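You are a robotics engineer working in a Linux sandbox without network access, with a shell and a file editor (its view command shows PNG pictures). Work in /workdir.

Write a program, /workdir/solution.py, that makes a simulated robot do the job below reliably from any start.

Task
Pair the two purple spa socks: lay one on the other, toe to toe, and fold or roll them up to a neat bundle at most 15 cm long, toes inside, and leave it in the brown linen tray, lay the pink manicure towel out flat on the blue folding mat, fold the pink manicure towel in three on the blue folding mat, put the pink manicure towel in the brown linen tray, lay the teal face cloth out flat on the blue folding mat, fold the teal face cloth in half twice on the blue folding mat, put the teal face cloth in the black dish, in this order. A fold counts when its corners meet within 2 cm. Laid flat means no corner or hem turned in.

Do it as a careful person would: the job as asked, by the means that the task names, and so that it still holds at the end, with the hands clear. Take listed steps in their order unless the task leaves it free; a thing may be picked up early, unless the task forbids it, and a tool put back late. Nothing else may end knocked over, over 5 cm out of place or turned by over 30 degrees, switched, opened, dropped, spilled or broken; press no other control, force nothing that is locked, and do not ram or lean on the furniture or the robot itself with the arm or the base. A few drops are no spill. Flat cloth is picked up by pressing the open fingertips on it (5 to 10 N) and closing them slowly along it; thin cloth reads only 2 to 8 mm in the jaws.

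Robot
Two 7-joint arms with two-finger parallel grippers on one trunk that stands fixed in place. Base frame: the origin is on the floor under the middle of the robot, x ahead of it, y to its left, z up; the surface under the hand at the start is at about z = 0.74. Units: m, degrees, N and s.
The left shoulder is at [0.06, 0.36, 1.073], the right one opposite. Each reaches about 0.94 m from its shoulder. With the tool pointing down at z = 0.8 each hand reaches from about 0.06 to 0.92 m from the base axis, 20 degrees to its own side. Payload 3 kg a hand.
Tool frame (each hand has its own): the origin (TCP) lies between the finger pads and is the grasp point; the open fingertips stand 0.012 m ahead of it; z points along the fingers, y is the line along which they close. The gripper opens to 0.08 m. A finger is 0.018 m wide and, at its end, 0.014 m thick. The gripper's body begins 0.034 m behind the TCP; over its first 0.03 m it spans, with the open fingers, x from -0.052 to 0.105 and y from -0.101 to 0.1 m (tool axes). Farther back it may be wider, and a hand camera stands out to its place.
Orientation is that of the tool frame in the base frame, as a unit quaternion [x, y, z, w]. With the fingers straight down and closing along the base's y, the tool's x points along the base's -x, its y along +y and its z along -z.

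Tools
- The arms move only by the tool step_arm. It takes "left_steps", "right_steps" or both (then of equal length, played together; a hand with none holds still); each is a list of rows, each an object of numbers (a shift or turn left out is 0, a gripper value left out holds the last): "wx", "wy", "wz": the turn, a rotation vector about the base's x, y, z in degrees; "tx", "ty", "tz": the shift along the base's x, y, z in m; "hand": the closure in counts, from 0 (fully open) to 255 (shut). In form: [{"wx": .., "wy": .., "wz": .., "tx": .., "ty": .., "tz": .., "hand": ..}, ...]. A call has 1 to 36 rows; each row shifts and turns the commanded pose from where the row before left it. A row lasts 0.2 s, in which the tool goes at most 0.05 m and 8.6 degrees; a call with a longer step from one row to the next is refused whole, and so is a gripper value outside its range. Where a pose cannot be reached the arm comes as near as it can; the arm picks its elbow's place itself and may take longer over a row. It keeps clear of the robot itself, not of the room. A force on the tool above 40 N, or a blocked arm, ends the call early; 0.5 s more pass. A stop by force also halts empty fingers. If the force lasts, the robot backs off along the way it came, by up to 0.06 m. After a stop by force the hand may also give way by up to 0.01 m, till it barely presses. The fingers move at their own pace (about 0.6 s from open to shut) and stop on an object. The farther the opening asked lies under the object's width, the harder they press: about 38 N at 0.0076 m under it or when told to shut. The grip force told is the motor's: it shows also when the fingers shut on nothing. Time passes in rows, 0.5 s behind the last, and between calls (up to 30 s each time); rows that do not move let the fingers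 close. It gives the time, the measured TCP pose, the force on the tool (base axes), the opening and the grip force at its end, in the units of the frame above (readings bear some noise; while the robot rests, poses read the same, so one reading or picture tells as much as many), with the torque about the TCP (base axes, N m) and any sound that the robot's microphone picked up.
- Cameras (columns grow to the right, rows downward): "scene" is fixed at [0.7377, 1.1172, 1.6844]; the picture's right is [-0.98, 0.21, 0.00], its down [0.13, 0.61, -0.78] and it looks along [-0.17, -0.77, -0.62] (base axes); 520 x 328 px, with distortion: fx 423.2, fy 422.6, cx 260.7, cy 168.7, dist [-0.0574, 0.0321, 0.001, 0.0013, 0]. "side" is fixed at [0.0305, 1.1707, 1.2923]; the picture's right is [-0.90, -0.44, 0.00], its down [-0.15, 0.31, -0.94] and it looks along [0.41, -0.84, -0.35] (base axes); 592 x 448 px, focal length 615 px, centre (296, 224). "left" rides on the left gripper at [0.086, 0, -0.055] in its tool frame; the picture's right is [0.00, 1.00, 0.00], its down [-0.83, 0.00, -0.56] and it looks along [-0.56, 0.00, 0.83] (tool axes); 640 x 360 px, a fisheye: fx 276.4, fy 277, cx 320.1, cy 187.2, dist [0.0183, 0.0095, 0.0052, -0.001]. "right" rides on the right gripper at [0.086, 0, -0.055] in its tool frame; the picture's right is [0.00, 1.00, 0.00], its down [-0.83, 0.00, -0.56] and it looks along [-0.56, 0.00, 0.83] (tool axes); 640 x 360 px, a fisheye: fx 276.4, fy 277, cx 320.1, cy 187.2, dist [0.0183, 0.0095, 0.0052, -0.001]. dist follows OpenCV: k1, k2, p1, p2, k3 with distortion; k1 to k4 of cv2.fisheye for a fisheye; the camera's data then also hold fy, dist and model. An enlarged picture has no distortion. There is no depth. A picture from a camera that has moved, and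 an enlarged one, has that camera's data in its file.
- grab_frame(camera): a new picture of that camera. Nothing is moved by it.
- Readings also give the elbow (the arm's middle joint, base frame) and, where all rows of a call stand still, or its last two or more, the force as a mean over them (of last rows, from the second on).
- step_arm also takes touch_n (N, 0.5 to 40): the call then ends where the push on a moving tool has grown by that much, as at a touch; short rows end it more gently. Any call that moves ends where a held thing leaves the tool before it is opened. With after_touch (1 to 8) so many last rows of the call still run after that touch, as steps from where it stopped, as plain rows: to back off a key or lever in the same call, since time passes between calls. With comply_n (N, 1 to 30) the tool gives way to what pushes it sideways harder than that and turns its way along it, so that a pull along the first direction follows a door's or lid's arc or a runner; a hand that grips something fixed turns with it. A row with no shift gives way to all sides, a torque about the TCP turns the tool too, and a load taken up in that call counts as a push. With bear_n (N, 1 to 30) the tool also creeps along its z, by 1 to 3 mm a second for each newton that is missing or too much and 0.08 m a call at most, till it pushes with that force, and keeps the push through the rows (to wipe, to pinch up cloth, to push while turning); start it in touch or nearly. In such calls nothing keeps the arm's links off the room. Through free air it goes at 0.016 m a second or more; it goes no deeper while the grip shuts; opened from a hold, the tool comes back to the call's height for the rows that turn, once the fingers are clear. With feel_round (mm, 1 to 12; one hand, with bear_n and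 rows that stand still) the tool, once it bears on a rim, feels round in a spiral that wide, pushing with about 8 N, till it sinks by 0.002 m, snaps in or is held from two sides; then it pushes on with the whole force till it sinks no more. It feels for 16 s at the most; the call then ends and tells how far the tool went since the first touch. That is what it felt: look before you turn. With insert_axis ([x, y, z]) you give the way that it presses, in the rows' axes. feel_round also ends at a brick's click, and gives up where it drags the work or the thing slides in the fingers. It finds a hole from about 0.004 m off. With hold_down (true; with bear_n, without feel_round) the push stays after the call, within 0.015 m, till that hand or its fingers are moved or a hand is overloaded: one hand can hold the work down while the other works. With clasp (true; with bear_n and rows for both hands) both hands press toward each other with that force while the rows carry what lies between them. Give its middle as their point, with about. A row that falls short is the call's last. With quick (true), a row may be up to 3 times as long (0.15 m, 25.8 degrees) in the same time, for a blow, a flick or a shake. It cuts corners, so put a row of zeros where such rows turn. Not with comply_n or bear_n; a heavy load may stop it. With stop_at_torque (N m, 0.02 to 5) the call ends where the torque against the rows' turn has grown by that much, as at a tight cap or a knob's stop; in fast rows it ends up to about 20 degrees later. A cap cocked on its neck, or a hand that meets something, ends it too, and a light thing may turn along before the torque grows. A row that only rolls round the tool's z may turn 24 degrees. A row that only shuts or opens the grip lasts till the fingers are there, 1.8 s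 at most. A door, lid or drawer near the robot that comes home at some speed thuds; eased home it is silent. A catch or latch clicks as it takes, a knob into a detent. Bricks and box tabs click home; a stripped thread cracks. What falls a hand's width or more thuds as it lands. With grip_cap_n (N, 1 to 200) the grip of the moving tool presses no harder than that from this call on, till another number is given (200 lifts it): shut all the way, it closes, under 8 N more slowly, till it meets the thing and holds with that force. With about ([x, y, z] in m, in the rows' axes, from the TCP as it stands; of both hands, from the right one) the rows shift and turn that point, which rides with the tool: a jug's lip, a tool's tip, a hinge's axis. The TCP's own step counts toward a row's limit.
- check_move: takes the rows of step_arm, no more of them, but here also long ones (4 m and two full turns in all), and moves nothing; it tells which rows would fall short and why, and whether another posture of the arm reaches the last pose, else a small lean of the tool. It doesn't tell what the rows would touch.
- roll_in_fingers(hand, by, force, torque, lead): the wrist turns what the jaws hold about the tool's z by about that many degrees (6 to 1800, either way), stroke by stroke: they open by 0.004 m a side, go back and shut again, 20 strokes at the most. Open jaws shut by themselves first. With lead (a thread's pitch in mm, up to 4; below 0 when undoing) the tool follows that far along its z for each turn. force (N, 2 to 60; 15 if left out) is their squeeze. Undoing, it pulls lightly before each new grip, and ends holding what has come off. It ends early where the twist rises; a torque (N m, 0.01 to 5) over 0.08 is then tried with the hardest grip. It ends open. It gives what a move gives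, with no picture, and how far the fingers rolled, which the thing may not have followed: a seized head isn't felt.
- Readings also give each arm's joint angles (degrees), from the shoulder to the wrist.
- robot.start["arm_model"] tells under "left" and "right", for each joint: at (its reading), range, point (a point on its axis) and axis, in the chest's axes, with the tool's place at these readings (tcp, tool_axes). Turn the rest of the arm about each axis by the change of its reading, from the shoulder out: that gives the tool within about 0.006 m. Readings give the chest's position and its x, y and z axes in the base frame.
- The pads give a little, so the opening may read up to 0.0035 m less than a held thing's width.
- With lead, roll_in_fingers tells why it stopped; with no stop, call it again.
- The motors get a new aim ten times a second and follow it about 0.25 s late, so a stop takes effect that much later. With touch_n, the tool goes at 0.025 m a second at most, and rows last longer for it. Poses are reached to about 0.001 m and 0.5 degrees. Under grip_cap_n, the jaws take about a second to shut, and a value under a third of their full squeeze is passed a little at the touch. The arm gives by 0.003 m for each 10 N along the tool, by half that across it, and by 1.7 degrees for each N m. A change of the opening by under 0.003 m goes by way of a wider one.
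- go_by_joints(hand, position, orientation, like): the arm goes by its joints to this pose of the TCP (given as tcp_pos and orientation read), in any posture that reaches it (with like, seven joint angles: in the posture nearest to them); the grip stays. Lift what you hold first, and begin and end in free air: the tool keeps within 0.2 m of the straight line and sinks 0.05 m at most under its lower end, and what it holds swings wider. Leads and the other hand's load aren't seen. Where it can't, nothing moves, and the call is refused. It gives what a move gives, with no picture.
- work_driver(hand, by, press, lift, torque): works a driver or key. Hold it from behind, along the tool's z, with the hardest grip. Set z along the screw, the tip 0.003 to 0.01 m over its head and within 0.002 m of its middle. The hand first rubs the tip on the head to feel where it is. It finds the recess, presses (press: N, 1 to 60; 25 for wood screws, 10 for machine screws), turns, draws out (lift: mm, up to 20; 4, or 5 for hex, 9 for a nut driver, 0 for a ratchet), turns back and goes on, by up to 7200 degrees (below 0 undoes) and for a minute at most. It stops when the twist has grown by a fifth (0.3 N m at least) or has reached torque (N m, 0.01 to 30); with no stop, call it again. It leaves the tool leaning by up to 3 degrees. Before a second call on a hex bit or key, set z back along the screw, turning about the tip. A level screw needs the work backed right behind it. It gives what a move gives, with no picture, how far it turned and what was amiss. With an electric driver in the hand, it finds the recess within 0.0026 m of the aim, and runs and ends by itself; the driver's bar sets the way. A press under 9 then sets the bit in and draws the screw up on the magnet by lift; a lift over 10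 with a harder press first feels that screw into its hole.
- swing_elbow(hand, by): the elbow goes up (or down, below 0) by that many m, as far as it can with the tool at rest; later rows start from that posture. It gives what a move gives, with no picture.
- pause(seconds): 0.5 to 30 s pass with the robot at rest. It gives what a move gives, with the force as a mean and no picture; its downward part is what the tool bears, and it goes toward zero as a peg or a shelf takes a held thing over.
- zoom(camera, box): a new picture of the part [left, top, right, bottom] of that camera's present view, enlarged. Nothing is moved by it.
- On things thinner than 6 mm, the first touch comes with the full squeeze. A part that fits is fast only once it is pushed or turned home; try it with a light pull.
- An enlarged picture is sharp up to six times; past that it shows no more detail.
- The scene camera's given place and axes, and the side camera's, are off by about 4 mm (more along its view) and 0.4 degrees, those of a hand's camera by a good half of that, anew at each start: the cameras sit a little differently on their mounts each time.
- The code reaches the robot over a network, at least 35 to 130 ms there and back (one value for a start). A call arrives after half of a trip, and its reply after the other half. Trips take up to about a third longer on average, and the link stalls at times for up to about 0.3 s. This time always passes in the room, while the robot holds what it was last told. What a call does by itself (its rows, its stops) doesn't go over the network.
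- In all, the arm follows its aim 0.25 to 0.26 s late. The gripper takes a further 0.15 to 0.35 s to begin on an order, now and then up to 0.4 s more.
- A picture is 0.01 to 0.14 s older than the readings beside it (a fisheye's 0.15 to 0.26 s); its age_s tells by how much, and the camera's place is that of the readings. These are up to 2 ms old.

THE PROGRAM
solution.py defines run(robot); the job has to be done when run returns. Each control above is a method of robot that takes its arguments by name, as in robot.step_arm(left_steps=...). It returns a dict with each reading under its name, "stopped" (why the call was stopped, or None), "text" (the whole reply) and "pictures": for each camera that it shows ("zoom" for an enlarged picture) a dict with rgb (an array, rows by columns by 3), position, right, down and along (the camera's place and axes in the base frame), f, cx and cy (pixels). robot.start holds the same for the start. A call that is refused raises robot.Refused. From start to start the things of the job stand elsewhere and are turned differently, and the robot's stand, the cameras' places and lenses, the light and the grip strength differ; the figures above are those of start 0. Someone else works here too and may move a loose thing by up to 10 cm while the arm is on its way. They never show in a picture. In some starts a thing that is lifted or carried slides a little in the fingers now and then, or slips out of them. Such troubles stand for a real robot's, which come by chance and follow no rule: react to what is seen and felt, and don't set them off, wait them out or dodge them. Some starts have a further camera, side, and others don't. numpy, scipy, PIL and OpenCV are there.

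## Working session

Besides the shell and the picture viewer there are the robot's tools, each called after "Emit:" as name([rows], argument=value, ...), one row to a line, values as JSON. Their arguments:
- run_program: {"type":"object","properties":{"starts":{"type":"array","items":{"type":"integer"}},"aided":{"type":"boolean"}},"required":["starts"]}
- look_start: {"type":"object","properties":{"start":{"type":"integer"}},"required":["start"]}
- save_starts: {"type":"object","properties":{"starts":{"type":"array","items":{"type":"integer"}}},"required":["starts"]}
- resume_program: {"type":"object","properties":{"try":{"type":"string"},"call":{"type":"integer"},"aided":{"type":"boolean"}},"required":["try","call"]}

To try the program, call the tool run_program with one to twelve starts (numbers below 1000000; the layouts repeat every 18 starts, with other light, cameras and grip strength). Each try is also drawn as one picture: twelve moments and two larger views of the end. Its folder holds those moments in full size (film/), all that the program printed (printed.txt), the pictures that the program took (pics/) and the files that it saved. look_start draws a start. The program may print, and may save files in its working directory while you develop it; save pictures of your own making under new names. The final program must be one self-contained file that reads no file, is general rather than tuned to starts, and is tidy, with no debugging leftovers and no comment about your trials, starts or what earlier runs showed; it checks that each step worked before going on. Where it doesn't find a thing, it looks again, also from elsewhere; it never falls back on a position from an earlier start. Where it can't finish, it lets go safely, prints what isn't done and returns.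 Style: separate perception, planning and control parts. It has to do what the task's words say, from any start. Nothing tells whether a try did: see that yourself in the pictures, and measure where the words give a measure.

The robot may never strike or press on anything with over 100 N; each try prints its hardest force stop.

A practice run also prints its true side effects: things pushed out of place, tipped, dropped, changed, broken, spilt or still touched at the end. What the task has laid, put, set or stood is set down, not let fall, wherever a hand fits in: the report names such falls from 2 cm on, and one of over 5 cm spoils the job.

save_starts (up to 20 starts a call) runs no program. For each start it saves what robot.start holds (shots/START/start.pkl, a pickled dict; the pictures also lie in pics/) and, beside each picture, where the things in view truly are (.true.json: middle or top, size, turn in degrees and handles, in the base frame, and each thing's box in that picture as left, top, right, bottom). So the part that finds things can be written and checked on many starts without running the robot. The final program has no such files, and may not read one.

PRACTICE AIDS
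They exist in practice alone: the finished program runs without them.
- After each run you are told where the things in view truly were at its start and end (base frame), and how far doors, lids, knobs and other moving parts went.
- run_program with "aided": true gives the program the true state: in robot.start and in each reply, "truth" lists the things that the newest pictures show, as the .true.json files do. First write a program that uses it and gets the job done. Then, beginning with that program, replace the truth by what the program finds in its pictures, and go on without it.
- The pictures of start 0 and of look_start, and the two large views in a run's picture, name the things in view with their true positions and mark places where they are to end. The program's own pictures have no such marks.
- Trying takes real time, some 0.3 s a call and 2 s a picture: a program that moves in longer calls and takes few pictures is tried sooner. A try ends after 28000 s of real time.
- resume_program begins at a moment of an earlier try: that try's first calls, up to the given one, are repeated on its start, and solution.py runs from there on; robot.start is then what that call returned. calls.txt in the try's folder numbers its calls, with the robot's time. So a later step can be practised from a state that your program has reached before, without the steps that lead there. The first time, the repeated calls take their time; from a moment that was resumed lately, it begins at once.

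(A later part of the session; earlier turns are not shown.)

```bash
cd /workdir/dev; cat p3_control.py
```

```text
# ======================================================================== control

MOST_ROWS = 36


class Unfinished(Exception):
    """A step of the job that could not be done."""


def closure(opening):
    return int(round(255 * np.clip(1 - opening / FULL_OPENING, 0, 1)))


def shift_row(shift):
    return dict(zip(("tx", "ty", "tz"), map(float, shift)))


def rows_along(poses, most_turn=8.55):
    """The shifts and turns that lead from each pose to the next."""
    rows = []
    for before, after in zip(poses, poses[1:]):
        turn = (after.rotation * before.rotation.inv()).as_rotvec(degrees=True)
        turn *= min(1.0, most_turn / (np.linalg.norm(turn) + 1e-9))
        rows.append(dict(shift_row(after.position - before.position), **dict(zip(("wx", "wy", "wz"), map(float, turn)))))
    return rows


class Arms:
    """Moves the two hands through poses and works their grippers."""

    def __init__(self, robot):
        self.robot = robot
        self.state = dict(robot.start)
        self.home_joints = {hand: list(robot.start[hand + "_joint angles"]) for hand in HANDS}
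        _D["arms"] = self  # DEV

    def position(self, hand):
        return np.array(self.state[hand + "_tcp_pos"], float)

    def rotation(self, hand):
        return Rotation.from_quat(self.state[hand + "_orientation"])

    def opening(self, hand):
        return self.state[hand + "_opening"]

    def push(self, hand):
        return self.state[hand + "_wrist_force"][2]

    def holds(self, hand):
        return 0.0009 < self.opening(hand) < 0.045 and self.state[hand + "_grip_force"] > 2

    def span(self):
        return dist(self.position("left"), self.position("right"))

    def pose(self, hand):
        """The pose that the arm is told to hold: where it is, less what it gives under a push."""
        give = 0.0003 * self.push(hand) if self.push(hand) > 2.5 else 0.0
        return Pose.of(self.position(hand) - [0, 0, give], self.rotation(hand), hand)

    def elbow_lean(self, hand):
        """How far the elbow is to the side of the upright plane through shoulder and wrist."""
        wrist = self.position(hand) - self.rotation(hand).apply([0, 0, 0.207]) - SHOULDER[hand]
        return abs(cross(unit(wrist[:2]), (self.state[hand + "_elbow"] - SHOULDER[hand])[:2]))

    def _step(self, rows, **options):
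        reply = self.robot.step_arm(**{hand + "_steps": r for hand, r in rows.items()}, **options)
        self.state.update(reply)
        if reply["stopped"] and "as was asked" not in reply["stopped"]: note("stopped:", reply["stopped"][:130])  # DEV
        trace(self)  # DEV
        return not reply["stopped"]

    def _from_here(self, paths):
        return {hand: [self.pose(hand)] + (path if isinstance(path, list) else [path]) for hand, path in paths.items()}

    def can_follow(self, paths):
        """Whether the arms would get through these poses."""
        paths = self._from_here(paths)
        rows = {hand + "_steps": rows_along([paths[hand][0]] + track, 180)
                for hand, track in interpolate(paths, 0.12, 30).items()}
        try:
            reply = self.robot.check_move(**rows)
        except self.robot.Refused:
            note("check refused")  # DEV
            return False
        if "every row" not in reply["text"]: note("check", reply["text"][:150], len(next(iter(rows.values()))))  # DEV
        return not any("would fall short" in key for key in reply)

    def move(self, paths, speed=0.24, opening=None, settle=0, within=0.01, **options):
        """Take each hand through its poses, in step with the other; True if all arrive."""
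        paths = self._from_here(paths)
        rows = {hand: rows_along([paths[hand][0]] + track) + [{}] * settle
                for hand, track in interpolate(paths, speed * ROW_TIME).items()}
        for hand, width in (opening or {}).items():
            rows[hand][0]["hand"] = closure(width)
        for first in range(0, len(next(iter(rows.values()))), MOST_ROWS):
            if not self._step({hand: r[first:first + MOST_ROWS] for hand, r in rows.items()}, **options):
                return False

        def arrived():
            return all(dist(self.position(hand), path[-1].position) < within for hand, path in paths.items())

        if not arrived():
            self._step({hand: [{}] * 2 for hand in paths})
            note("lag", {h: (self.position(h) - p[-1].position).round(3) for h, p in paths.items()}, {h: (p[-1].as_vector().round(2), round(stretch(h, p[-1]), 3)) for h, p in paths.items()})  # DEV
        return arrived()

    def route(self, poses):
        """Paths over the things on the table to these poses; a hand with none goes to rest."""
        crowded = dist(self.position("left")[:2], self.position("right")[:2]) < 0.38
        paths = {}
        for hand in HANDS:
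            here, there = self.pose(hand), poses.get(hand) or rest_pose(hand)
            first, last = (pose.at_height(max(pose.position[2], TRAVEL_Z)) for pose in (here, there))
            stops = [first] + [first.shifted([0.03, 0.12 * SIDE[hand], 0.03])] * crowded
            stops += [stops[-1].towards(last, 0.5), last]
            paths[hand] = [within_reach(hand, pose) for pose in stops] + [there]
        return paths

    def travel(self, poses, opening=None, settle=0):
        """Go to these poses with empty hands; if the arms get stuck, try again from rest."""
        if self.move(self.route(poses), opening=opening, settle=settle):
            return True
        self.withdraw()
        return self.move(self.route(poses), opening=opening, settle=settle)

    def withdraw(self):
        """Bring the hands to rest one at a time, by the joints where the straight way is barred."""
        for hand in HANDS + HANDS:
            rest = rest_pose(hand)
            if dist(self.position(hand), rest.position) < 0.01:
                continue
            path = {hand: self.route({})[hand]}
            if self.can_follow(path) and self.move(path):
                continue
            self.lift([hand], max(TRAVEL_Z - self.position(hand)[2], 0.01))
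            self._go_by_joints(hand, rest)

    def _go_by_joints(self, hand, pose):
        """Go to a pose in free air, in the posture nearest to the one at the start."""
        with suppress(self.robot.Refused):
            self.state.update(self.robot.go_by_joints(hand=hand, position=pose.position.tolist(), like=self.home_joints[hand],
                                                      orientation=pose.rotation.as_quat().tolist()))
        note("by joints", hand, self.state[hand + "_joint angles"], round(self.elbow_lean(hand), 3))  # DEV

    def straighten(self):
        """Bring an elbow that has drifted to the side upright again, and untwist the upper arm."""
        for hand in HANDS:
            if self.elbow_lean(hand) > 0.11 and abs(self.state[hand + "_joint angles"][2]) < 85:
                note("elbow", hand, round(self.elbow_lean(hand), 3), self.state[hand + "_joint angles"])  # DEV
                with suppress(self.robot.Refused):
                    self.state.update(self.robot.swing_elbow(hand=hand, by=0.25))
            if abs(self.state[hand + "_joint angles"][2]) >= 85:
                note("twisted", hand, round(self.elbow_lean(hand), 3), self.state[hand + "_joint angles"])  # DEV
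                self._go_by_joints(hand, self.pose(hand))

    def lift(self, hands, by=0.06):
        return self.move(hover({hand: self.pose(hand) for hand in hands}, by))

    def work_jaws(self, openings, shifts, rows, **options):
        """Open or close the jaws evenly while the hands shift."""
        steps = {hand: [dict(shift_row(np.asarray(shifts[hand]) / rows), hand=closure(width))
                        for width in np.linspace(self.opening(hand), opening, rows + 1)[1:]]
                 for hand, opening in openings.items()}
        return self._step(steps, **options)

    def press(self, hands, force):
        """Creep down till the fingertips bear on what lies under them; False if an arm is stopped."""
        for rows in (6, 5, 5, 5):
            if not self._step({hand: [{}] * rows for hand in hands}, bear_n=force):
                return False
            if all(self.push(hand) > 0.6 * force for hand in hands):
                break
        return True

    def pinch(self, grips, force):
        """Press the open fingertips on the cloth and sweep the outer ones up to the inner ones."""
        if not self.press(grips, force):
            return False
        shifts = {hand: at(-grip.outward * (not grip.even) * (self.opening(hand) - 0.004) / 2, 0) for hand, grip in grips.items()}
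        rows = int(max(grip.opening for grip in grips.values()) / 0.008)
        if any(grip.dig for grip in grips.values()): return self.dig(*next(iter(grips.items())), force)  # DEV
        if (not self.work_jaws(dict.fromkeys(grips, 0.0), shifts, rows, bear_n=force)
                or any(self.state[hand + "_grip_force"] < 15 for hand in grips)):
            self._step({hand: [{"hand": closure(0.0)}] * 2 for hand in grips})
        note("pinch", {h: (round(float(self.position(h)[2]), 4), self.opening(h), self.state[h + "_grip_force"], self.push(h)) for h in grips})  # DEV
        return all(self.holds(hand) for hand in grips)

    def dig(self, hand, grip, force):
        """Pinch a stack of cloth at its edge, leaning over as the jaws close so that the outer fingertip stays on the mat."""
        start, first = self.pose(hand), self.opening(hand)
        inner = -np.sign(start.rotation.apply([0, 1, 0]) @ at(grip.outward, 0))
        pivot = start.position + start.rotation.apply([0, inner * first / 2, FINGERTIP])
        widths, poses = np.linspace(first, 0.012, 11)[1:], [start]
        for width in widths:
            pose = start.rolled(-grip.outward, max(0, min(20, np.degrees(np.arcsin(min(1, grip.dig / (width + 0.014))))) - abs(start.roll)))
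            poses.append(replace(pose, position=pivot - pose.rotation.apply([0, inner * width / 2, FINGERTIP])))
        rows = [dict(row, hand=closure(width)) for row, width in zip(rows_along(poses), widths)]
        note("dig from", self.position(hand), self.push(hand))  # DEV
        self._step({hand: rows + [{"hand": 255}]}, bear_n=force)
        if self.state[hand + "_grip_force"] < 15:
            self._step({hand: [{"hand": closure(0.0)}] * 2})
        note("pinch", self.position(hand), poses[-1].position, self.opening(hand), self.state[hand + "_grip_force"], self.push(hand))  # DEV
        return self.holds(hand)

    def pull_taut(self, widest):
        """Draw the two hands apart till the cloth between them is taut."""
        apart = unit(self.position("left") - self.position("right"))
        count = int(np.clip((widest - self.span()) / 0.006, 1, MOST_ROWS - 1))
        self._step({hand: [shift_row(apart * step * SIDE[hand]) for step in [0.003] * count + [-0.004]] for hand in HANDS},
                   touch_n=3.0, after_touch=1)

    def carry(self, paths, speed, settle=0):
        """Move with cloth in the hands; if that fails, set it down and return False."""
        if self.move(paths, speed, settle=settle, within=0.035) and all(self.holds(hand) for hand in paths):
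            return True
        self.set_down(list(paths))
        return False

    def set_down(self, hands):
        """Lower what the hands hold till it lies on something, and let go."""
        if any(self.holds(hand) for hand in hands):
            for height, options in ((0.83, {}), (0.775, {"touch_n": 4.0})):
                self.move({hand: within_reach(hand, self.pose(hand).at_height(min(height, self.position(hand)[2] - 0.001)))
                           for hand in hands}, 0.15, **options)
        self.let_go(hands)

    def finish(self):
        """Set down whatever is still held and bring the hands clear of everything."""
        with suppress(self.robot.Refused):
            holding = [hand for hand in HANDS if self.holds(hand)]
            if holding:
                self.set_down(holding)
            self.withdraw()

    def let_go(self, hands, opening=0.045):
        if not self.work_jaws(dict.fromkeys(hands, opening), dict.fromkeys(hands, [0, 0, 0.004]), 3):
            self._step({hand: [{"hand": closure(opening)}] for hand in hands})
        self.lift(hands)

    def smooth_off(self, hands, way, opening):
        """Let go with the fingertips on the cloth, so that the outer one smooths the pinched end out."""
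        self._step({hand: [{}] * 3 for hand in hands}, bear_n=3.0)
        self.work_jaws(dict.fromkeys(hands, opening), dict.fromkeys(hands, at(way * (opening / 2 - 0.003), 0)), 4)
        self.lift(hands)

    def slip_off(self, hands, way, by=0.045, opening=0.06):
        """Let go just above the table while moving on, so that the hem runs out of the fingers."""
        self.work_jaws(dict.fromkeys(hands, opening), dict.fromkeys(hands, at(way * by, 0)), 5)
        self.move({hand: self.pose(hand).shifted(at(way * 0.004, 0.002)) for hand in hands}, settle=1)
        self.lift(hands, 0.05)

    def sweep_off(self, hands, way):
        """Let go of a folded flap and brush its edge over, that way."""
        self.work_jaws(dict.fromkeys(hands, 0.05), dict.fromkeys(hands, at(way * 0.015, 0.003)), 3)
        self.move({hand: [within_reach(hand, self.pose(hand).shifted(at(way * ahead, up)), 6.0)
                          for ahead, up in ((0.008, 0.012), (0.045, 0.018), (0.05, 0.07))] for hand in hands}, 0.1)


class Eyes:
    """Takes the hands' cameras to the things and remembers where they were seen."""

    SEARCH = [np.array(place) for place in ((0.45, -0.2), (0.75, -0.2), (0.5, 0.35), (0.75, 0.2), (0.45, -0.5),
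                                            (0.75, -0.5), (0.35, 0.1), (0.75, 0.5))]

    def __init__(self, robot, arms):
        self.robot, self.arms = robot, arms
        self.lenses = {}
        self.offsets = dict.fromkeys(HANDS, 0.0)
        self.windows = {}       # for each thing the middle and the half size of the place to look at
        self.mat = None

    def _picture(self, hand, box=None):
        if box is None:
            picture = self.lenses[hand] = self.robot.grab_frame(camera=hand)["pictures"][hand]
        else:
            reply = self.robot.zoom(camera=hand, box=box)
            picture = reply["pictures"]["zoom"]
            _D["truth"] = reply.get("truth")  # DEV
        return dict(picture, position=picture["position"] - picture["along"] * self.offsets[hand] / picture["along"][2])

    def _close_picture(self, hand, points):
        """An enlarged picture from a hand's camera that takes in these points."""
        position, rotation = self.arms.position(hand), self.arms.rotation(hand)
        axes = rotation.apply(CAMERA_AXES_IN_TOOL)
        lens = dict(self.lenses.get(hand) or self._picture(hand), position=position + rotation.apply(CAMERA_IN_TOOL),
                    right=axes[0], down=axes[1], along=axes[2])
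        u, v = project(lens, points)
        rows, cols = lens["rgb"].shape[:2]
        return self._picture(hand, [int(np.clip(u.min(), 0, cols - 40)), int(np.clip(v.min(), 0, rows - 40)),
                                    int(np.clip(u.max(), 40, cols)), int(np.clip(v.max(), 40, rows))])

    def _go_and_look(self, hand, pose):
        self.arms.travel({hand: pose}, opening={hand: FULL_OPENING}, settle=3)

    def _look_at(self, middle, half, z):
        """Look down on a part of the table from two places."""
        hand = nearer_hand(middle + Y * 0.22)
        grid = Grid(middle, half, 0.001)
        border = grid.points(z)[::20, ::20].reshape(-1, 3)
        poses = view_poses(hand, middle, float(np.clip(max(half[0] / 0.46, half[1] / 0.7), 0.28, 0.5)))
        pictures = []
        for pose in poses:
            self._go_and_look(hand, pose)
            pictures.insert(0, self._close_picture(hand, border))
        self.arms.straighten()
        return hand, grid, pictures

    def expect(self, thing, points, margin=0.05):
        """Note that a thing should now lie around these points."""
        low, high = np.min(points, 0), np.max(points, 0)
        self.windows[thing] = (low + high) / 2, np.minimum((high - low) / 2 + margin, [0.23, 0.34])

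    def locate(self, thing):
        """Find a thing in a wide picture from above: where it was last seen, or else all over the table."""
        places = ([self.windows[thing][0]] if thing in self.windows else []) + self.SEARCH
        recentred = 0
        while places:
            place = places.pop(0)
            hand = nearer_hand(place)
            self._go_and_look(hand, view_poses(hand, place, 0.48)[1])
            picture, shapes = self._picture(hand), []
            dump("wide", picture)  # DEV
            for other in THINGS:
                if other is not thing and other in self.windows:
                    continue
                found = find_thing(picture, other, self.mat)[:2 if other is SOCKS else 1]
                if found and other is MAT:
                    self.mat = found[0]
                if found and self.mat is not None:
                    self.expect(other, np.vstack([shape.box for shape in found]), 0.06)
                    shapes = found if other is thing else shapes
            if shapes and thing.rigid and dist(shapes[0].centre, place) > 0.2 and recentred < 2:
                places.insert(0, shapes[0].centre)
                recentred += 1
            elif shapes:
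                return shapes[0]
        raise Unfinished("the " + thing.name + " could not be found")

    def find_mat(self):
        """Find the mat, and use it to tell how high the camera that looks at it really is."""
        self.locate(MAT)
        hand, grid, pictures = self._look_at(self.mat.centre, np.array([0.2, 0.29]), MAT_Z)
        self.offsets[hand] += camera_offset(pictures, grid)
        note("offset", hand, self.offsets[hand], self.mat.centre, self.mat.length, self.mat.width)  # DEV
        return self.mat

    def watch(self, thing):
        """The cloths of a thing seen from close by, the largest first."""
        cloths = []
        for attempt in range(4):
            if thing not in self.windows or (attempt and not cloths):
                self.locate(thing)
            _, grid, pictures = self._look_at(*self.windows[thing], thing.z)
            dump(thing.colour, (pictures, *self.windows[thing], thing.z))  # DEV
            cloths = see_cloths(pictures, grid, thing.z, thing.colour)
            whole = all(cloth.whole for cloth in cloths)
            if cloths:
                self.expect(thing, np.vstack([cloth.shape.outline for cloth in cloths]), 0.045 if whole else 0.09)
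                if (whole and cloths[0].is_measured) or attempt == 3:
                    report(thing, cloths)  # DEV
                    return cloths
            note("cut off")  # DEV
        raise Unfinished("the " + thing.name + " could not be seen")

    def shift_of(self, hand, thing, points):
        """How far a thing has been moved, as a hand just above it sees it."""
        picture = self._picture(hand)
        shift = displacement(picture, thing, points, self.mat)
        if thing.rigid or shift.any(): dump("near" + thing.colour, (picture, points))  # DEV
        return shift
```

```bash
cd /workdir/dev; cat p4_job.py; cat r15.py
```

```text
# ======================================================================== the job

LONGEST_BUNDLE = 0.148
CORNERS_MEET = 0.019


class Task:
    """What the parts of the job share: the arms, the eyes and getting hold of cloth."""

    def __init__(self, arms, eyes, thing, steps):
        self.arms, self.eyes, self.thing = arms, eyes, thing
        self.steps, self.steps_done = steps, 0
        self.chance = np.random.default_rng(0)
        self.cloths = []
        self.found_moved = False

    def watch(self):
        self.cloths = self.eyes.watch(self.thing)
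        return self.cloths[0]

    def choose(self, grips, onward=lambda hand, grip, pose: []):
        """The grips and poses, by hand, with which the arms get to one or two grips and on from there, or None."""
        for shared, poses in pair_options(*grips) if len(grips) == 2 else single_options(*grips):
            paths = self.arms.route(hover(poses))
            for hand, pose in poses.items():
                paths[hand] += [pose, pinched(shared, poses)[hand]] + onward(hand, shared[hand], pose)
            if self.arms.can_follow(paths):
                return shared, poses
        note("no option", [grip.point for grip in grips])  # DEV
        return None

    def approach(self, grips, poses):
        """Bring the open fingers down to these grips, unless the cloth was moved meanwhile."""
        if not all(can_reach(hand, pose) and clears_wall(pose, self.eyes.mat) for hand, pose in poses.items()):
            note("out of reach", {h: (p.as_vector(), stretch(h, p)) for h, p in poses.items()})  # DEV
            return False
        if not self.arms.travel(hover(poses), opening={hand: grip.opening for hand, grip in grips.items()}, settle=1):
            return False
        points = np.vstack([cloth.surface for cloth in self.cloths])
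        shift = self.eyes.shift_of(next(iter(poses)), self.thing, points)
        self.found_moved = shift.any() and not self.found_moved
        if self.found_moved:
            self.eyes.expect(self.thing, points[:, :2] + shift, 0.07)
        return not self.found_moved and self.arms.move(poses)

    def take(self, grips, poses, force=7.0, thinnest=0.0):
        """Pinch at these grips; True if every hand has hold of at least that much cloth."""
        if not self.approach(grips, poses):
            return False
        if self.arms.pinch(grips, force) and all(self.arms.opening(hand) > thinnest for hand in grips):
            return True
        self.arms.let_go(list(grips), max(grip.opening for grip in grips.values()))
        return False

    def take_one(self, hand, grip, turn=0.0, **options):
        return self.take({hand: grip}, {hand: grip.pose_for(hand, turn)}, **options)

    def rub(self, pulls, turn, force):
        """Press the fingertips on the cloth at some grips and draw each along by its pull; False if out of reach."""
        def drawn(_, grip, pose):
            return [replace(pose.shifted(at(pulls[grip], 0)), yaw=pose.yaw + turn)]

        choice = self.choose(list(pulls), drawn)
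        if choice:
            grips = choice[0]
            if self.approach(*choice) and self.arms.press(grips, force):
                note("rub", {h: (self.arms.position(h), self.arms.push(h), pulls[g]) for h, g in grips.items()}, round(turn, 1))  # DEV
                self.arms.move({hand: drawn(hand, grip, self.arms.pose(hand)) for hand, grip in grips.items()},
                               0.04, settle=1, bear_n=force)
                note("rubbed", {h: (self.arms.position(h), self.arms.state[h + "_wrist_force"]) for h in grips})  # DEV
            self.arms.lift(grips)
        return bool(choice)

    def container_shift(self, hand, container, shape):
        """How far the container under a hand has been moved since it was seen."""
        return self.eyes.shift_of(hand, container, np.c_[shape.points, np.full(len(shape.points), container.z)])


class SockTask(Task):
    """Pairs the socks where they lie, folds them up and puts the bundle in the tray."""

    HAND = "left"

    def __init__(self, arms, eyes):
        super().__init__(arms, eyes, SOCKS, ("pair the two purple spa socks", "fold the socks up to a bundle",
                                             "leave the bundle in the brown linen tray"))

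    def perform(self):
        for _ in range(3):
            self.steps_done = 0
            pair = self.pair_up()
            self.steps_done = 1
            if self.fold_toes_in(pair) and self.fold_up(pair):
                self.steps_done = 2
                if self.stow(-pair.leg):
                    self.steps_done = 3
                    return
            self.eyes.locate(SOCKS)
        raise Unfinished("the socks did not stay in a bundle")

    def pair_up(self):
        """Move one sock onto the other, first its cuff and then its toe; returns the lower sock."""
        base = None
        for _ in range(16):
            tag("pairing")  # DEV
            self.watch()
            shapes = [cloth.shape for cloth in self.cloths]
            socks = [sock for sock in map(fit_sock, shapes) if sock]
            note("socks", [(round(c.shape.area, 4), round(c.level(50), 4)) for c in self.cloths], len(socks))  # DEV
            if len(socks) == 2 and socks[0].lies_like(socks[1]):
                top, base = sorted(socks, key=lambda sock: sock.heel @ socks[0].heel_side)
                self.move_end(top.cuff, top.leg, top.toe, base.cuff + base.leg * 0.008, base.leg, base, 0.045)
                continue
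            if base is None or not covers(shapes, base):
                base = socks[0] if socks else None
            loose = part_beside(shapes, base) if base else None
            note("loose", loose and loose.area)  # DEV
            if base and len(shapes) == 1 and (loose is None or loose.area < 0.12 * base.shape.area):
                return base
            if loose is not None and len(shapes) == 1:
                toe, foot = loose_end(loose, base.cuff)
                if abs(dist(toe, base.cuff) - dist(base.toe, base.cuff)) < 0.06 and dist(toe, base.toe) > 0.05:
                    self.move_end(toe, foot if foot @ base.foot > 0.5 else base.foot, base.cuff,
                                  base.toe + base.foot * 0.008, base.foot, base, 0.052)
                    continue
            self.lay_out(loose or shapes[-1], base)
            self.eyes.locate(SOCKS)
        raise Unfinished("the socks could not be laid on one another")

    def move_end(self, tip, outward, anchor, goal, goal_outward, base, opening):
        """Lay one end of the upper sock on that of the lower one."""
        grip, turn = Grip.at_edge(tip, outward, TABLE_Z + LAYER, opening), turn_between(outward, goal_outward)
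        if self.take_one(self.HAND, grip, turn):
            start = self.arms.pose(self.HAND)
            end = Pose(at(goal - goal_outward * dist(tip, grip.point), TABLE_Z + FINGERTIP + 0.011), start.yaw + turn)
            if self.arms.carry({self.HAND: sock_swing(self.HAND, start, end, anchor, base.heel_side)}, 0.16):
                self.arms.smooth_off([self.HAND], goal_outward, opening + 0.005)

    def lay_out(self, shape, base):
        """Pick a sock up by an end and lay it stretched out beside the other one."""
        sock, mat = fit_sock(shape), self.eyes.mat
        tip, outward = (sock.toe, sock.foot) if sock else loose_end(shape, base.heel if base else shape.middle)
        hand = "left" if tip[1] > mat.centre[1] - mat.length / 2 else "right"
        end, way, foot = sock_lane(hand, mat, base, [cloth.shape for cloth in self.cloths])
        if sock and base and sock.bend != base.bend:
            foot = -foot
        cloth = min(self.cloths, key=lambda c: np.linalg.norm(c.shape.outline - tip, axis=1).min())
        grip = Grip.at_edge(tip, outward, max(cloth.height_near(tip - outward * 0.03), TABLE_Z + LAYER), 0.055)
        turn = turn_between(outward, foot)
        note("lay out", tip, outward, end, way, turn)  # DEV
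        if self.take_one(hand, grip, turn):
            start = self.arms.pose(hand)
            path = [Pose(stop, start.yaw + turn) for stop in trail(end, way, 0.30, TABLE_Z)]
            path = [within_reach(hand, pose) for pose in [start.at_height(1.05)] + path]
            if self.arms.carry({hand: path[:2]}, 0.2, settle=3) and self.arms.carry({hand: path[2:]}, 0.15):
                self.arms.slip_off([hand], way)
            self.eyes.expect(SOCKS, [end, end - way * 0.35], 0.2)

    def fold_over(self, grip, target, way, top, thinnest):
        """Pinch one end of the pair and fold it over to a target, where that end points that way."""
        turn = turn_between(grip.outward, -way)
        if self.take_one(self.HAND, grip, turn, thinnest=thinnest):
            start = self.arms.pose(self.HAND)
            end = Pose(at(target, top + FINGERTIP + 0.004), start.yaw + turn)
            if self.arms.carry({self.HAND: fold_arc(self.HAND, start, end)}, 0.14):
                self.arms.sweep_off([self.HAND], way)

    def fold_toes_in(self, pair):
        """Fold both feet over the heels onto the legs."""
        for _ in range(4):
            grip = Grip.at_edge(pair.toe, pair.foot, TABLE_Z + 2 * LAYER, 0.062, 6.0)
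            self.fold_over(grip, pair.heel + pair.leg * (dist(grip.point, pair.heel) - 0.03), pair.leg, TABLE_Z + 0.01, 0.0)
            tag("half")  # DEV
            shape = self.watch().shape
            note("half", shape.length, shape.width)  # DEV
            if len(self.cloths) == 1 and shape.length < 0.26 and shape.width < 0.14:
                return True
            pair = fit_sock(shape)
            if pair is None or len(self.cloths) > 1:
                break
        return False

    def fold_up(self, pair):
        """Fold the heels over onto the cuffs, which covers the toes."""
        for thinnest in (0.0062, 0.0062, 0.0, 0.0):
            cloth = self.cloths[0]
            heel, cuff = ends_along(cloth, pair.leg)
            grip, target = Grip.at_edge(heel, -pair.leg, TABLE_Z + 0.015, 0.065, 6.0), cuff - pair.leg * 0.035
            self.fold_over(grip, target, pair.leg, max(cloth.height_near(target), TABLE_Z + 0.012) + 0.012, thinnest)
            tag("bundle")  # DEV
            self.watch()
            if self.is_bundle():
                return True
            if self.cloths[0].shape.length < 0.19:
                break
        return False

    def is_bundle(self):
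        cloth = self.cloths[0]
        note("bundle", len(self.cloths), cloth.shape.length, cloth.shape.width, cloth.shape.diameter, cloth.level(50), cloth.level(95))  # DEV
        return len(self.cloths) == 1 and cloth.shape.length <= LONGEST_BUNDLE

    def stow(self, spine):
        """Carry the bundle, whose last fold faces the way spine, into the tray."""
        for _ in range(6):
            tray = self.eyes.locate(TRAY)
            note("clearance", tray.clearance(self.cloths[0].surface[:, :2]).min())  # DEV
            if tray.contains(self.cloths[0]):
                return True
            spine = turned(spine, self.carry_bundle(tray, spine))
            tag("moved")  # DEV
            self.watch()
            if not self.is_bundle():
                break
        return False

    def carry_bundle(self, tray, spine):
        """Bring the bundle to the tray, or to the mat if no hand reaches both; returns by how much it was turned."""
        arms, cloth = self.arms, self.cloths[0]
        grip = bundle_grip(cloth, spine)
        hand, goal, to_tray = bundle_route(grip, tray, self.eyes.mat)
        turn = wrap(heading(tray.axis) - heading(spine), 0, 90)
        if not self.take_one(hand, grip, thinnest=0.0075):
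            return 0.0
        start = arms.pose(hand).at_height(TABLE_Z + (0.12 if to_tray else 0.10))
        place = goal + turned(start.xy - cloth.shape.centre, turn) * 0.6
        above = Pose(at(place, start.position[2]), start.yaw + turn)
        self.eyes.expect(SOCKS, [place, start.xy], 0.13)
        if arms.carry({hand: [within_reach(hand, start.towards(above, share)) for share in (0, 0.5, 1)]}, 0.16, settle=1):
            spy("scene", arms.position(hand) - [0, 0, 0.04], 0.13, "carried")  # DEV
            if to_tray:
                place = place + self.container_shift(hand, TRAY, tray)
            self.eyes.expect(SOCKS, [place], 0.13)
            if arms.carry({hand: within_reach(hand, above.moved_to(place, FLOOR_Z + FINGERTIP + 0.014), 8.0)}, 0.08):
                note("down", arms.push(hand), goal)  # DEV
                arms.let_go([hand], 0.07)
        return turn

    def still_holds(self):
        self.watch()
        return self.is_bundle() and self.eyes.locate(TRAY).contains(self.cloths[0])


class LinenTask(Task):
    """Lays a cloth out flat on the mat, folds it and tows it into a container."""

    def __init__(self, arms, eyes, thing, folds, tow):
        super().__init__(arms, eyes, thing, ("lay the %s out flat" % thing.name, "fold the " + thing.name,
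                                             "put the %s in the %s" % (thing.name, tow.container.name)))
        self.folds, self.tow = folds, tow
        self.weave = None
        self.spreads_in_a_row = None

    def perform(self):
        for _ in range(5):
            self.steps_done = 0
            self.weave = Weave(self.lay_flat())
            self.steps_done = 1
            if all(self.fold(fold) for fold in self.folds):
                self.steps_done = 2
                if self.stow():
                    self.steps_done = 3
                    return
        raise Unfinished("the %s did not stay folded" % self.thing.name)

    def lay_flat(self):
        """Work on the cloth till it lies flat and square on the mat, and return it as it is seen then."""
        linen, mat = self.thing, self.eyes.mat
        place, laid_way, shares = place_on_mat(mat, linen), None, []
        self.spreads_in_a_row = 1
        for _ in range(40):
            cloth = self.watch()
            outline = cloth.outline
            shares.append(cloth.shape.area / linen.area)
            if is_flat(cloth, linen) and lies_square(cloth.shape, linen, mat):
                off = place - outline.middle
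                note("off place", off, mat.clearance(outline.corners).min())  # DEV
                if mat.clearance(outline.corners).min() > 0.002:
                    return cloth
                way = mat.side_towards(off - 0.6 * mat.axis * (off @ mat.axis))[0]
                if self.stroke(outline, way, off @ way):
                    continue
            elif laid_way is not None and shares[-1] > 0.86 and outline.stray < 0.03 and cloth.ridge < 0.0125:
                way, laid_way = -laid_way, None
                if self.stroke(outline, way, 0.035):
                    continue
            is_stuck = len(shares) > 2 and shares[-1] < 0.8 and shares[-1] < min(shares[-3:-1]) + 0.04
            laid_way = self.open_up(cloth, place, is_stuck and self.spreads_in_a_row > 1)
        raise Unfinished("the %s would not lie flat" % linen.name)

    def stroke(self, outline, way, by):
        """Press on the hem that faces that way and draw it outward, which smooths the cloth and moves it."""
        tag("stroked")  # DEV
        self.eyes.expect(self.thing, np.vstack([outline.corners, outline.corners + way * by]))
        return self.rub(hem_pulls(outline, way, by), 0.0, 3.0)

    def open_up(self, cloth, place, afresh):
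        """Spread the cloth by a hem if one shows, or else unfurl it; returns the way it was spread."""
        corners, share = find_corners(cloth), cloth.shape.area / self.thing.area
        folded = share < 0.55 and cloth.outline.stray < 0.012
        least = 0.5 if share < 0.48 and self.spreads_in_a_row else 0.04
        hems = [] if afresh or folded else [hem for hem in rate_hems(cloth.shape, corners, self.thing) if hem[0] > least]
        for _, a, b in sorted(hems, key=lambda hem: -hem[0] * self.chance.uniform(0.8, 1.2))[:3]:
            choice = self.choose(hem_grips(cloth, a, b))
            if choice:
                tag("spread")  # DEV
                self.spreads_in_a_row += 1
                return self.spread(*choice, place) if self.take(*choice) else None
        tag("unfurled")  # DEV
        if folded or not corners or self.chance.random() < 0.25 * afresh:
            tag("plucked")  # DEV
            self.unfurl(middle_grip(cloth, direction(self.chance.uniform(0, 360))), place, 2.5)
        else:
            corner = max(corners, key=lambda c: rate_corner(c) + 0.2 * self.chance.random())
            grip = corner_grip(cloth, corner, -corner.inward, 0.06)
            self.unfurl(replace(grip, point=grip.point + corner.inward * self.chance.uniform(0.012, 0.025)), place, 7.0)
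        self.spreads_in_a_row = 0
        return None

    def unfurl(self, grip, place, force):
        """Lift the cloth by one point so that it falls open, and trail it across the mat."""
        hand = "left" if grip.point[1] > -0.1 or (grip.point[0] < 0.6 and grip.point[1] > -0.2) else "right"
        way, hang = -SIDE[hand] * Y, self.thing.diagonal - 0.06
        turn = np.clip(turn_between(grip.outward, way) + self.chance.uniform(-30, 30), -140, 140)
        if self.take_one(hand, grip, turn, force=force):
            start = self.arms.pose(hand)
            stops = trail(place + way * min(hang / 2 - 0.02, 0.16), way, hang, MAT_Z)
            path = [within_reach(hand, pose) for pose in [start.at_height(1.02)] + [Pose(stop, start.yaw + turn) for stop in stops]]
            self.eyes.expect(self.thing, self.eyes.mat.box, 0.03)
            if self.arms.carry({hand: path[:2]}, 0.24, settle=1) and self.arms.carry({hand: path[2:]}, 0.2):
                self.arms.slip_off([hand], way)

    def spread(self, grips, poses, place):
        """Lift the hem that both hands hold, stretch it and lay the cloth down behind it."""
        arms, yaw = self.arms, poses["left"].yaw
        side = np.sign(perp(direction(yaw)) @ grips["left"].outward)
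        middle = at(0.15 * (poses["left"].xy + poses["right"].xy) + 0.7 * (place + X * 0.04), 0.94)
        yaw += np.clip(-90 - yaw, -30, 30)
        self.eyes.expect(self.thing, self.eyes.mat.box, 0.03)
        raised = [hover({hand: arms.pose(hand) for hand in HANDS}), hand_pair(middle, arms.span() - 0.004, yaw)]
        if not arms.carry(by_hand(raised), 0.24):
            return None
        arms.pull_taut(self.thing.length - 0.005)
        options = list(laying_options(self.thing, place, middle, yaw, arms.span(), side, grips["left"].opening))
        way, swing, laying = next((option for option in options if arms.can_follow(by_hand(option[1] + option[2]))), options[-1])
        note("laying", round(arms.span(), 3), round(yaw), way.round())  # DEV
        if not (arms.carry(by_hand(swing), 0.24, settle=1) and arms.carry(by_hand(laying), 0.16)):
            return None
        arms.slip_off(HANDS, way)
        return way

    def fold(self, fold):
        """Make one fold; True if its corners meet."""
        for _ in range(4):
            before = self.cloths[0].outline
            self.turn_flap(before, fold)
            tag("fold")  # DEV
            after = self.watch().outline
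            if after.stray > before.stray + 0.012 or abs(after.sides.sum() - before.sides.sum()) > 0.04:
                return self.adjust_flap(before, fold)
        return False

    def turn_flap(self, outline, fold):
        moves = fold.moves(outline)

        def arc(hand, grip, start):
            lean = outward_lean(start.yaw, dist(*moves.values())) if len(moves) == 2 else 0.0
            return fold_arc(hand, start, Pose(at(moves[grip], MAT_Z + fold.top + FINGERTIP), start.yaw, lean))

        choice = self.choose(list(moves), arc)
        if choice and self.take(*choice, thinnest=0.0032 * fold.layers):
            grips = choice[0]
            if self.arms.carry({hand: arc(hand, grip, self.arms.pose(hand)) for hand, grip in grips.items()}, 0.12):
                self.arms.sweep_off(list(grips), -next(iter(moves)).outward)

    def adjust_flap(self, before, fold):
        """Draw a flap that has just been laid to where it belongs; True if its corners meet then."""
        goals = fold.goals(before)
        for nudges_left in (3, 2, 1, 0):
            cloth = self.cloths[0]
            misfit = fold.misfit(before, cloth.outline)
            ends = self.weave.flap_ends(cloth, fold.way, 1 / fold.layers, goals)
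            note("FLAP", self.folds.index(fold), None if ends is None else (fold.errors(ends, goals, cloth.outline) * 1000).round().tolist(), "gap %.4f" % (-1 if ends is None else fold.gap(fold.errors(ends, goals, cloth.outline))), "misfit %.4f" % misfit, (Outline(cloth.outline.facing(fold.way), 0).sides - fold.sides_after(before)).round(4), "stray %.4f top %.4f %.4f" % (cloth.outline.stray, cloth.level(50), cloth.level(97)), None if ends is None else ((ends - goals) @ -fold.way * 1000).round())  # DEV
            if ends is None:    # the hem may be turned in: smooth it out
                ends = goals + fold.way * 0.02
            errors = fold.errors(ends, goals, cloth.outline)
            mendable = fold.mendable(errors)
            is_worth_it = np.linalg.norm(mendable, axis=1).max() > 0.007 and fold.gap(errors - mendable) < CORNERS_MEET
            if not is_worth_it or misfit > 0.05 or not nudges_left or not self.rub(*fold.nudges(ends, mendable), 4.0):
                break
            tag("nudged")  # DEV
            self.watch()
        return fold.gap(errors) < CORNERS_MEET and misfit < 0.022

    def stow(self):
        """Bring the folded cloth into its container; True if it lies there still folded."""
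        folded, turn = self.cloths[0].outline, 0.0
        for _ in range(5):
            container = self.eyes.locate(self.tow.container)
            note("clearance", container.clearance(self.cloths[0].outline.corners).min())  # DEV
            if container.contains(self.cloths[0]):
                return True
            turn += self.tow_in(container, turned(self.tow.lead, turn))
            tag("stowed")  # DEV
            self.watch()
            spy("scene", at(self.cloths[0].outline.middle, 0.76), 0.17, "stowed_s")  # DEV
            if V.get("after"): return V["after"](self, folded, turn, container)  # DEV
            if not self.is_still_folded(folded, turn):
                break
        return False

    def is_still_folded(self, folded, turn):
        """Whether the cloth, turned by that much, has kept its outline, and its last flap its place."""
        cloth, fold = self.cloths[0], self.folds[-1]
        now, then = Outline(cloth.outline.facing(turned(fold.way, turn)), 0), Outline(folded.facing(fold.way), 0)
        ends = self.weave.flap_ends(cloth, fold.way, 1 / fold.layers, now.corners[[3, 2]])
        note("STOWED turn %d" % turn, ((now.sides - then.sides) * 1000).round(), "stray %.4f" % cloth.outline.stray, None if ends is None else ((ends - now.corners[[3, 2]]) @ np.c_[turned(-fold.way, turn), perp(turned(fold.way, turn))] * 1000).round().tolist(), "top %.4f %.4f" % (cloth.level(50), cloth.level(97)))  # DEV
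        return (ends is not None and np.linalg.norm(ends - now.corners[[3, 2]], axis=1).max() < CORNERS_MEET
                and max(np.abs(now.sides - then.sides).max(), cloth.outline.stray) < 0.018)

    def tow_in(self, container, lead):
        """Tow the cloth into the container by the end that faces lead; returns by how much it was turned."""
        arms, hand, tow, outline = self.arms, "right", self.tow, self.cloths[0].outline
        goal, way, stops = tow.berth(container, self.eyes.mat)
        if container.clearance(outline.middle) > 0:
            lead = way = way if (goal - outline.middle) @ way > -0.01 else -way
            stops = []
        grip, ahead = tow.grip(outline, lead)
        turn = turn_between(ahead, way)
        if not self.take_one(hand, grip, turn, force=V.get("towforce", 7.0), thinnest=0.007):
            return 0.0
        start = arms.pose(hand)
        self.eyes.expect(self.thing, [outline.middle, goal], 0.17)
        if V.get("after"): spy("side", arms.position(hand), 0.1, "pinched")  # DEV
        if arms.carry({hand: tow.approach(hand, start, ahead, stops)}, 0.1, settle=1):
            spy("scene", arms.position(hand) - [0, -0.05, 0.04], 0.2, "carried")  # DEV
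            if stops:
                goal = goal + self.container_shift(hand, tow.container, container)
            self.eyes.expect(self.thing, [goal], self.thing.length / 2 - 0.01)
            if arms.carry({hand: tow.landing(hand, goal + way * dist(grip.held, outline.middle), way, start.yaw + turn)}, 0.1):
                _D["rel"] = arms.pose(hand); note("release", arms.position(hand), arms.push(hand), arms.opening(hand))  # DEV
                if tow.corner:
                    arms.let_go([hand], 0.06)
                else:
                    arms.slip_off([hand], way, 0.012, 0.05)
        return arms.pose(hand).yaw - start.yaw


def do_job(arms, eyes, socks, linens):
    """Do the parts of the job in their order. The linen can be done without the socks, but
    a cloth that is left on the mat is in the way of the next one."""
    eyes.find_mat()
    try:
        socks.perform()
    except Unfinished as trouble:
        print("Left the socks:", trouble)
    for linen in linens:
        linen.perform()
    if socks.steps_done == len(socks.steps) and not socks.still_holds():
        socks.steps_done = 1


def run(robot):
    arms = Arms(robot)
    eyes = Eyes(robot, arms)
    socks = SockTask(arms, eyes)
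    linens = [LinenTask(arms, eyes, TOWEL, TOWEL_FOLDS, TOWEL_TOW),
              LinenTask(arms, eyes, FACE_CLOTH, FACE_CLOTH_FOLDS, FACE_CLOTH_TOW)]
    try:
        do_job(arms, eyes, socks, linens)
    except (Unfinished, robot.Refused) as trouble:
        print("Stopped:", trouble)
    finally:
        arms.finish()
        left = [step for task in [socks] + linens for step in task.steps[task.steps_done:]]
        print("Not done: " + "; ".join(left) + "." if left else "The job is done.")


_w=Task.watch
def _watch(self):
    if self.arms.state['clock']>V.get('cap',900) or time.time()-_D['t0']>V.get('wall',7000): raise Unfinished('time cap')
    return _w(self)
Task.watch=_watch
def after(t,folded,turn,container):
    arms=t.arms; o=t.cloths[0].outline; goal,way,_=t.tow.berth(container,t.eyes.mat)
    note('VERDICT',V['mode'],t.is_still_folded(folded,turn),'in',container.contains(t.cloths[0]),'clear %.4f'%container.clearance(o.corners).min(),'off',(o.middle-goal)@np.c_[way,perp(way)],'way %d'%heading(way),'skew %d'%wrap(heading(o.corners[1]-o.corners[0])-heading(container.axis),0,90))
    if 'rel' not in _D: return t.stow()
    rel=_D.pop('rel')
    if t.tow.corner and container.contains(t.cloths[0]):
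        p=within_reach('right',Pose(at(rel.xy-way*0.008,max(t.cloths[0].height_near(rel.xy-way*0.008),0.76)+FINGERTIP+0.008),rel.yaw),0.0)
        if arms.travel(hover({'right':p}),opening={'right':0.004},settle=1) and arms.move({'right':p}) and arms.press(['right'],3.0):
            note('pat',arms.position('right'),arms.push('right'))
            arms.work_jaws({'right':0.035},{'right':np.zeros(3)},5,bear_n=3.0); note('patted',arms.position('right'),arms.push('right'))
        arms.lift(['right']); tag('stowedpat'); t.watch(); note('VERDICT2',V['mode'],t.is_still_folded(folded,turn))
    return True
def face_trial(robot,k):
    arms=Arms(robot); eyes=Eyes(robot,arms); eyes.find_mat()
    V.update(cap=1400,after=after)
    for cycle in range(6):
        mode='ABC'[(k+cycle)%3]; sub=(k//3+cycle//3)%2
        folds=tuple(replace(f,way=-f.way) for f in FACE_CLOTH_FOLDS) if mode=='A' else FACE_CLOTH_FOLDS
        tow=Tow(DISH,X,8.0,0.06,0.028,0.08,0.013,dig=(0.0115,0.014)[sub]) if mode=='C' else Tow(DISH,direction(-45),0.0,0.055,0.008,0.10,0.008,corner=(0.033,0.042)[sub])
        V.update(mode=mode+str(sub),towforce=9.0 if mode=='C' else 7.0)
        t=LinenTask(arms,eyes,FACE_CLOTH,folds,tow)
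        note('CYCLE',cycle,V['mode']); t.perform(); note('RESULT done')
        if arms.state['clock']>1020: break
        t.unfurl(middle_grip(t.cloths[0],direction(60*k)),place_on_mat(eyes.mat,FACE_CLOTH),2.5)
    arms.withdraw()
def run(robot):
    try: face_trial(robot,startno()%12)
    except Exception: note(traceback.format_exc())
    note('END')
```

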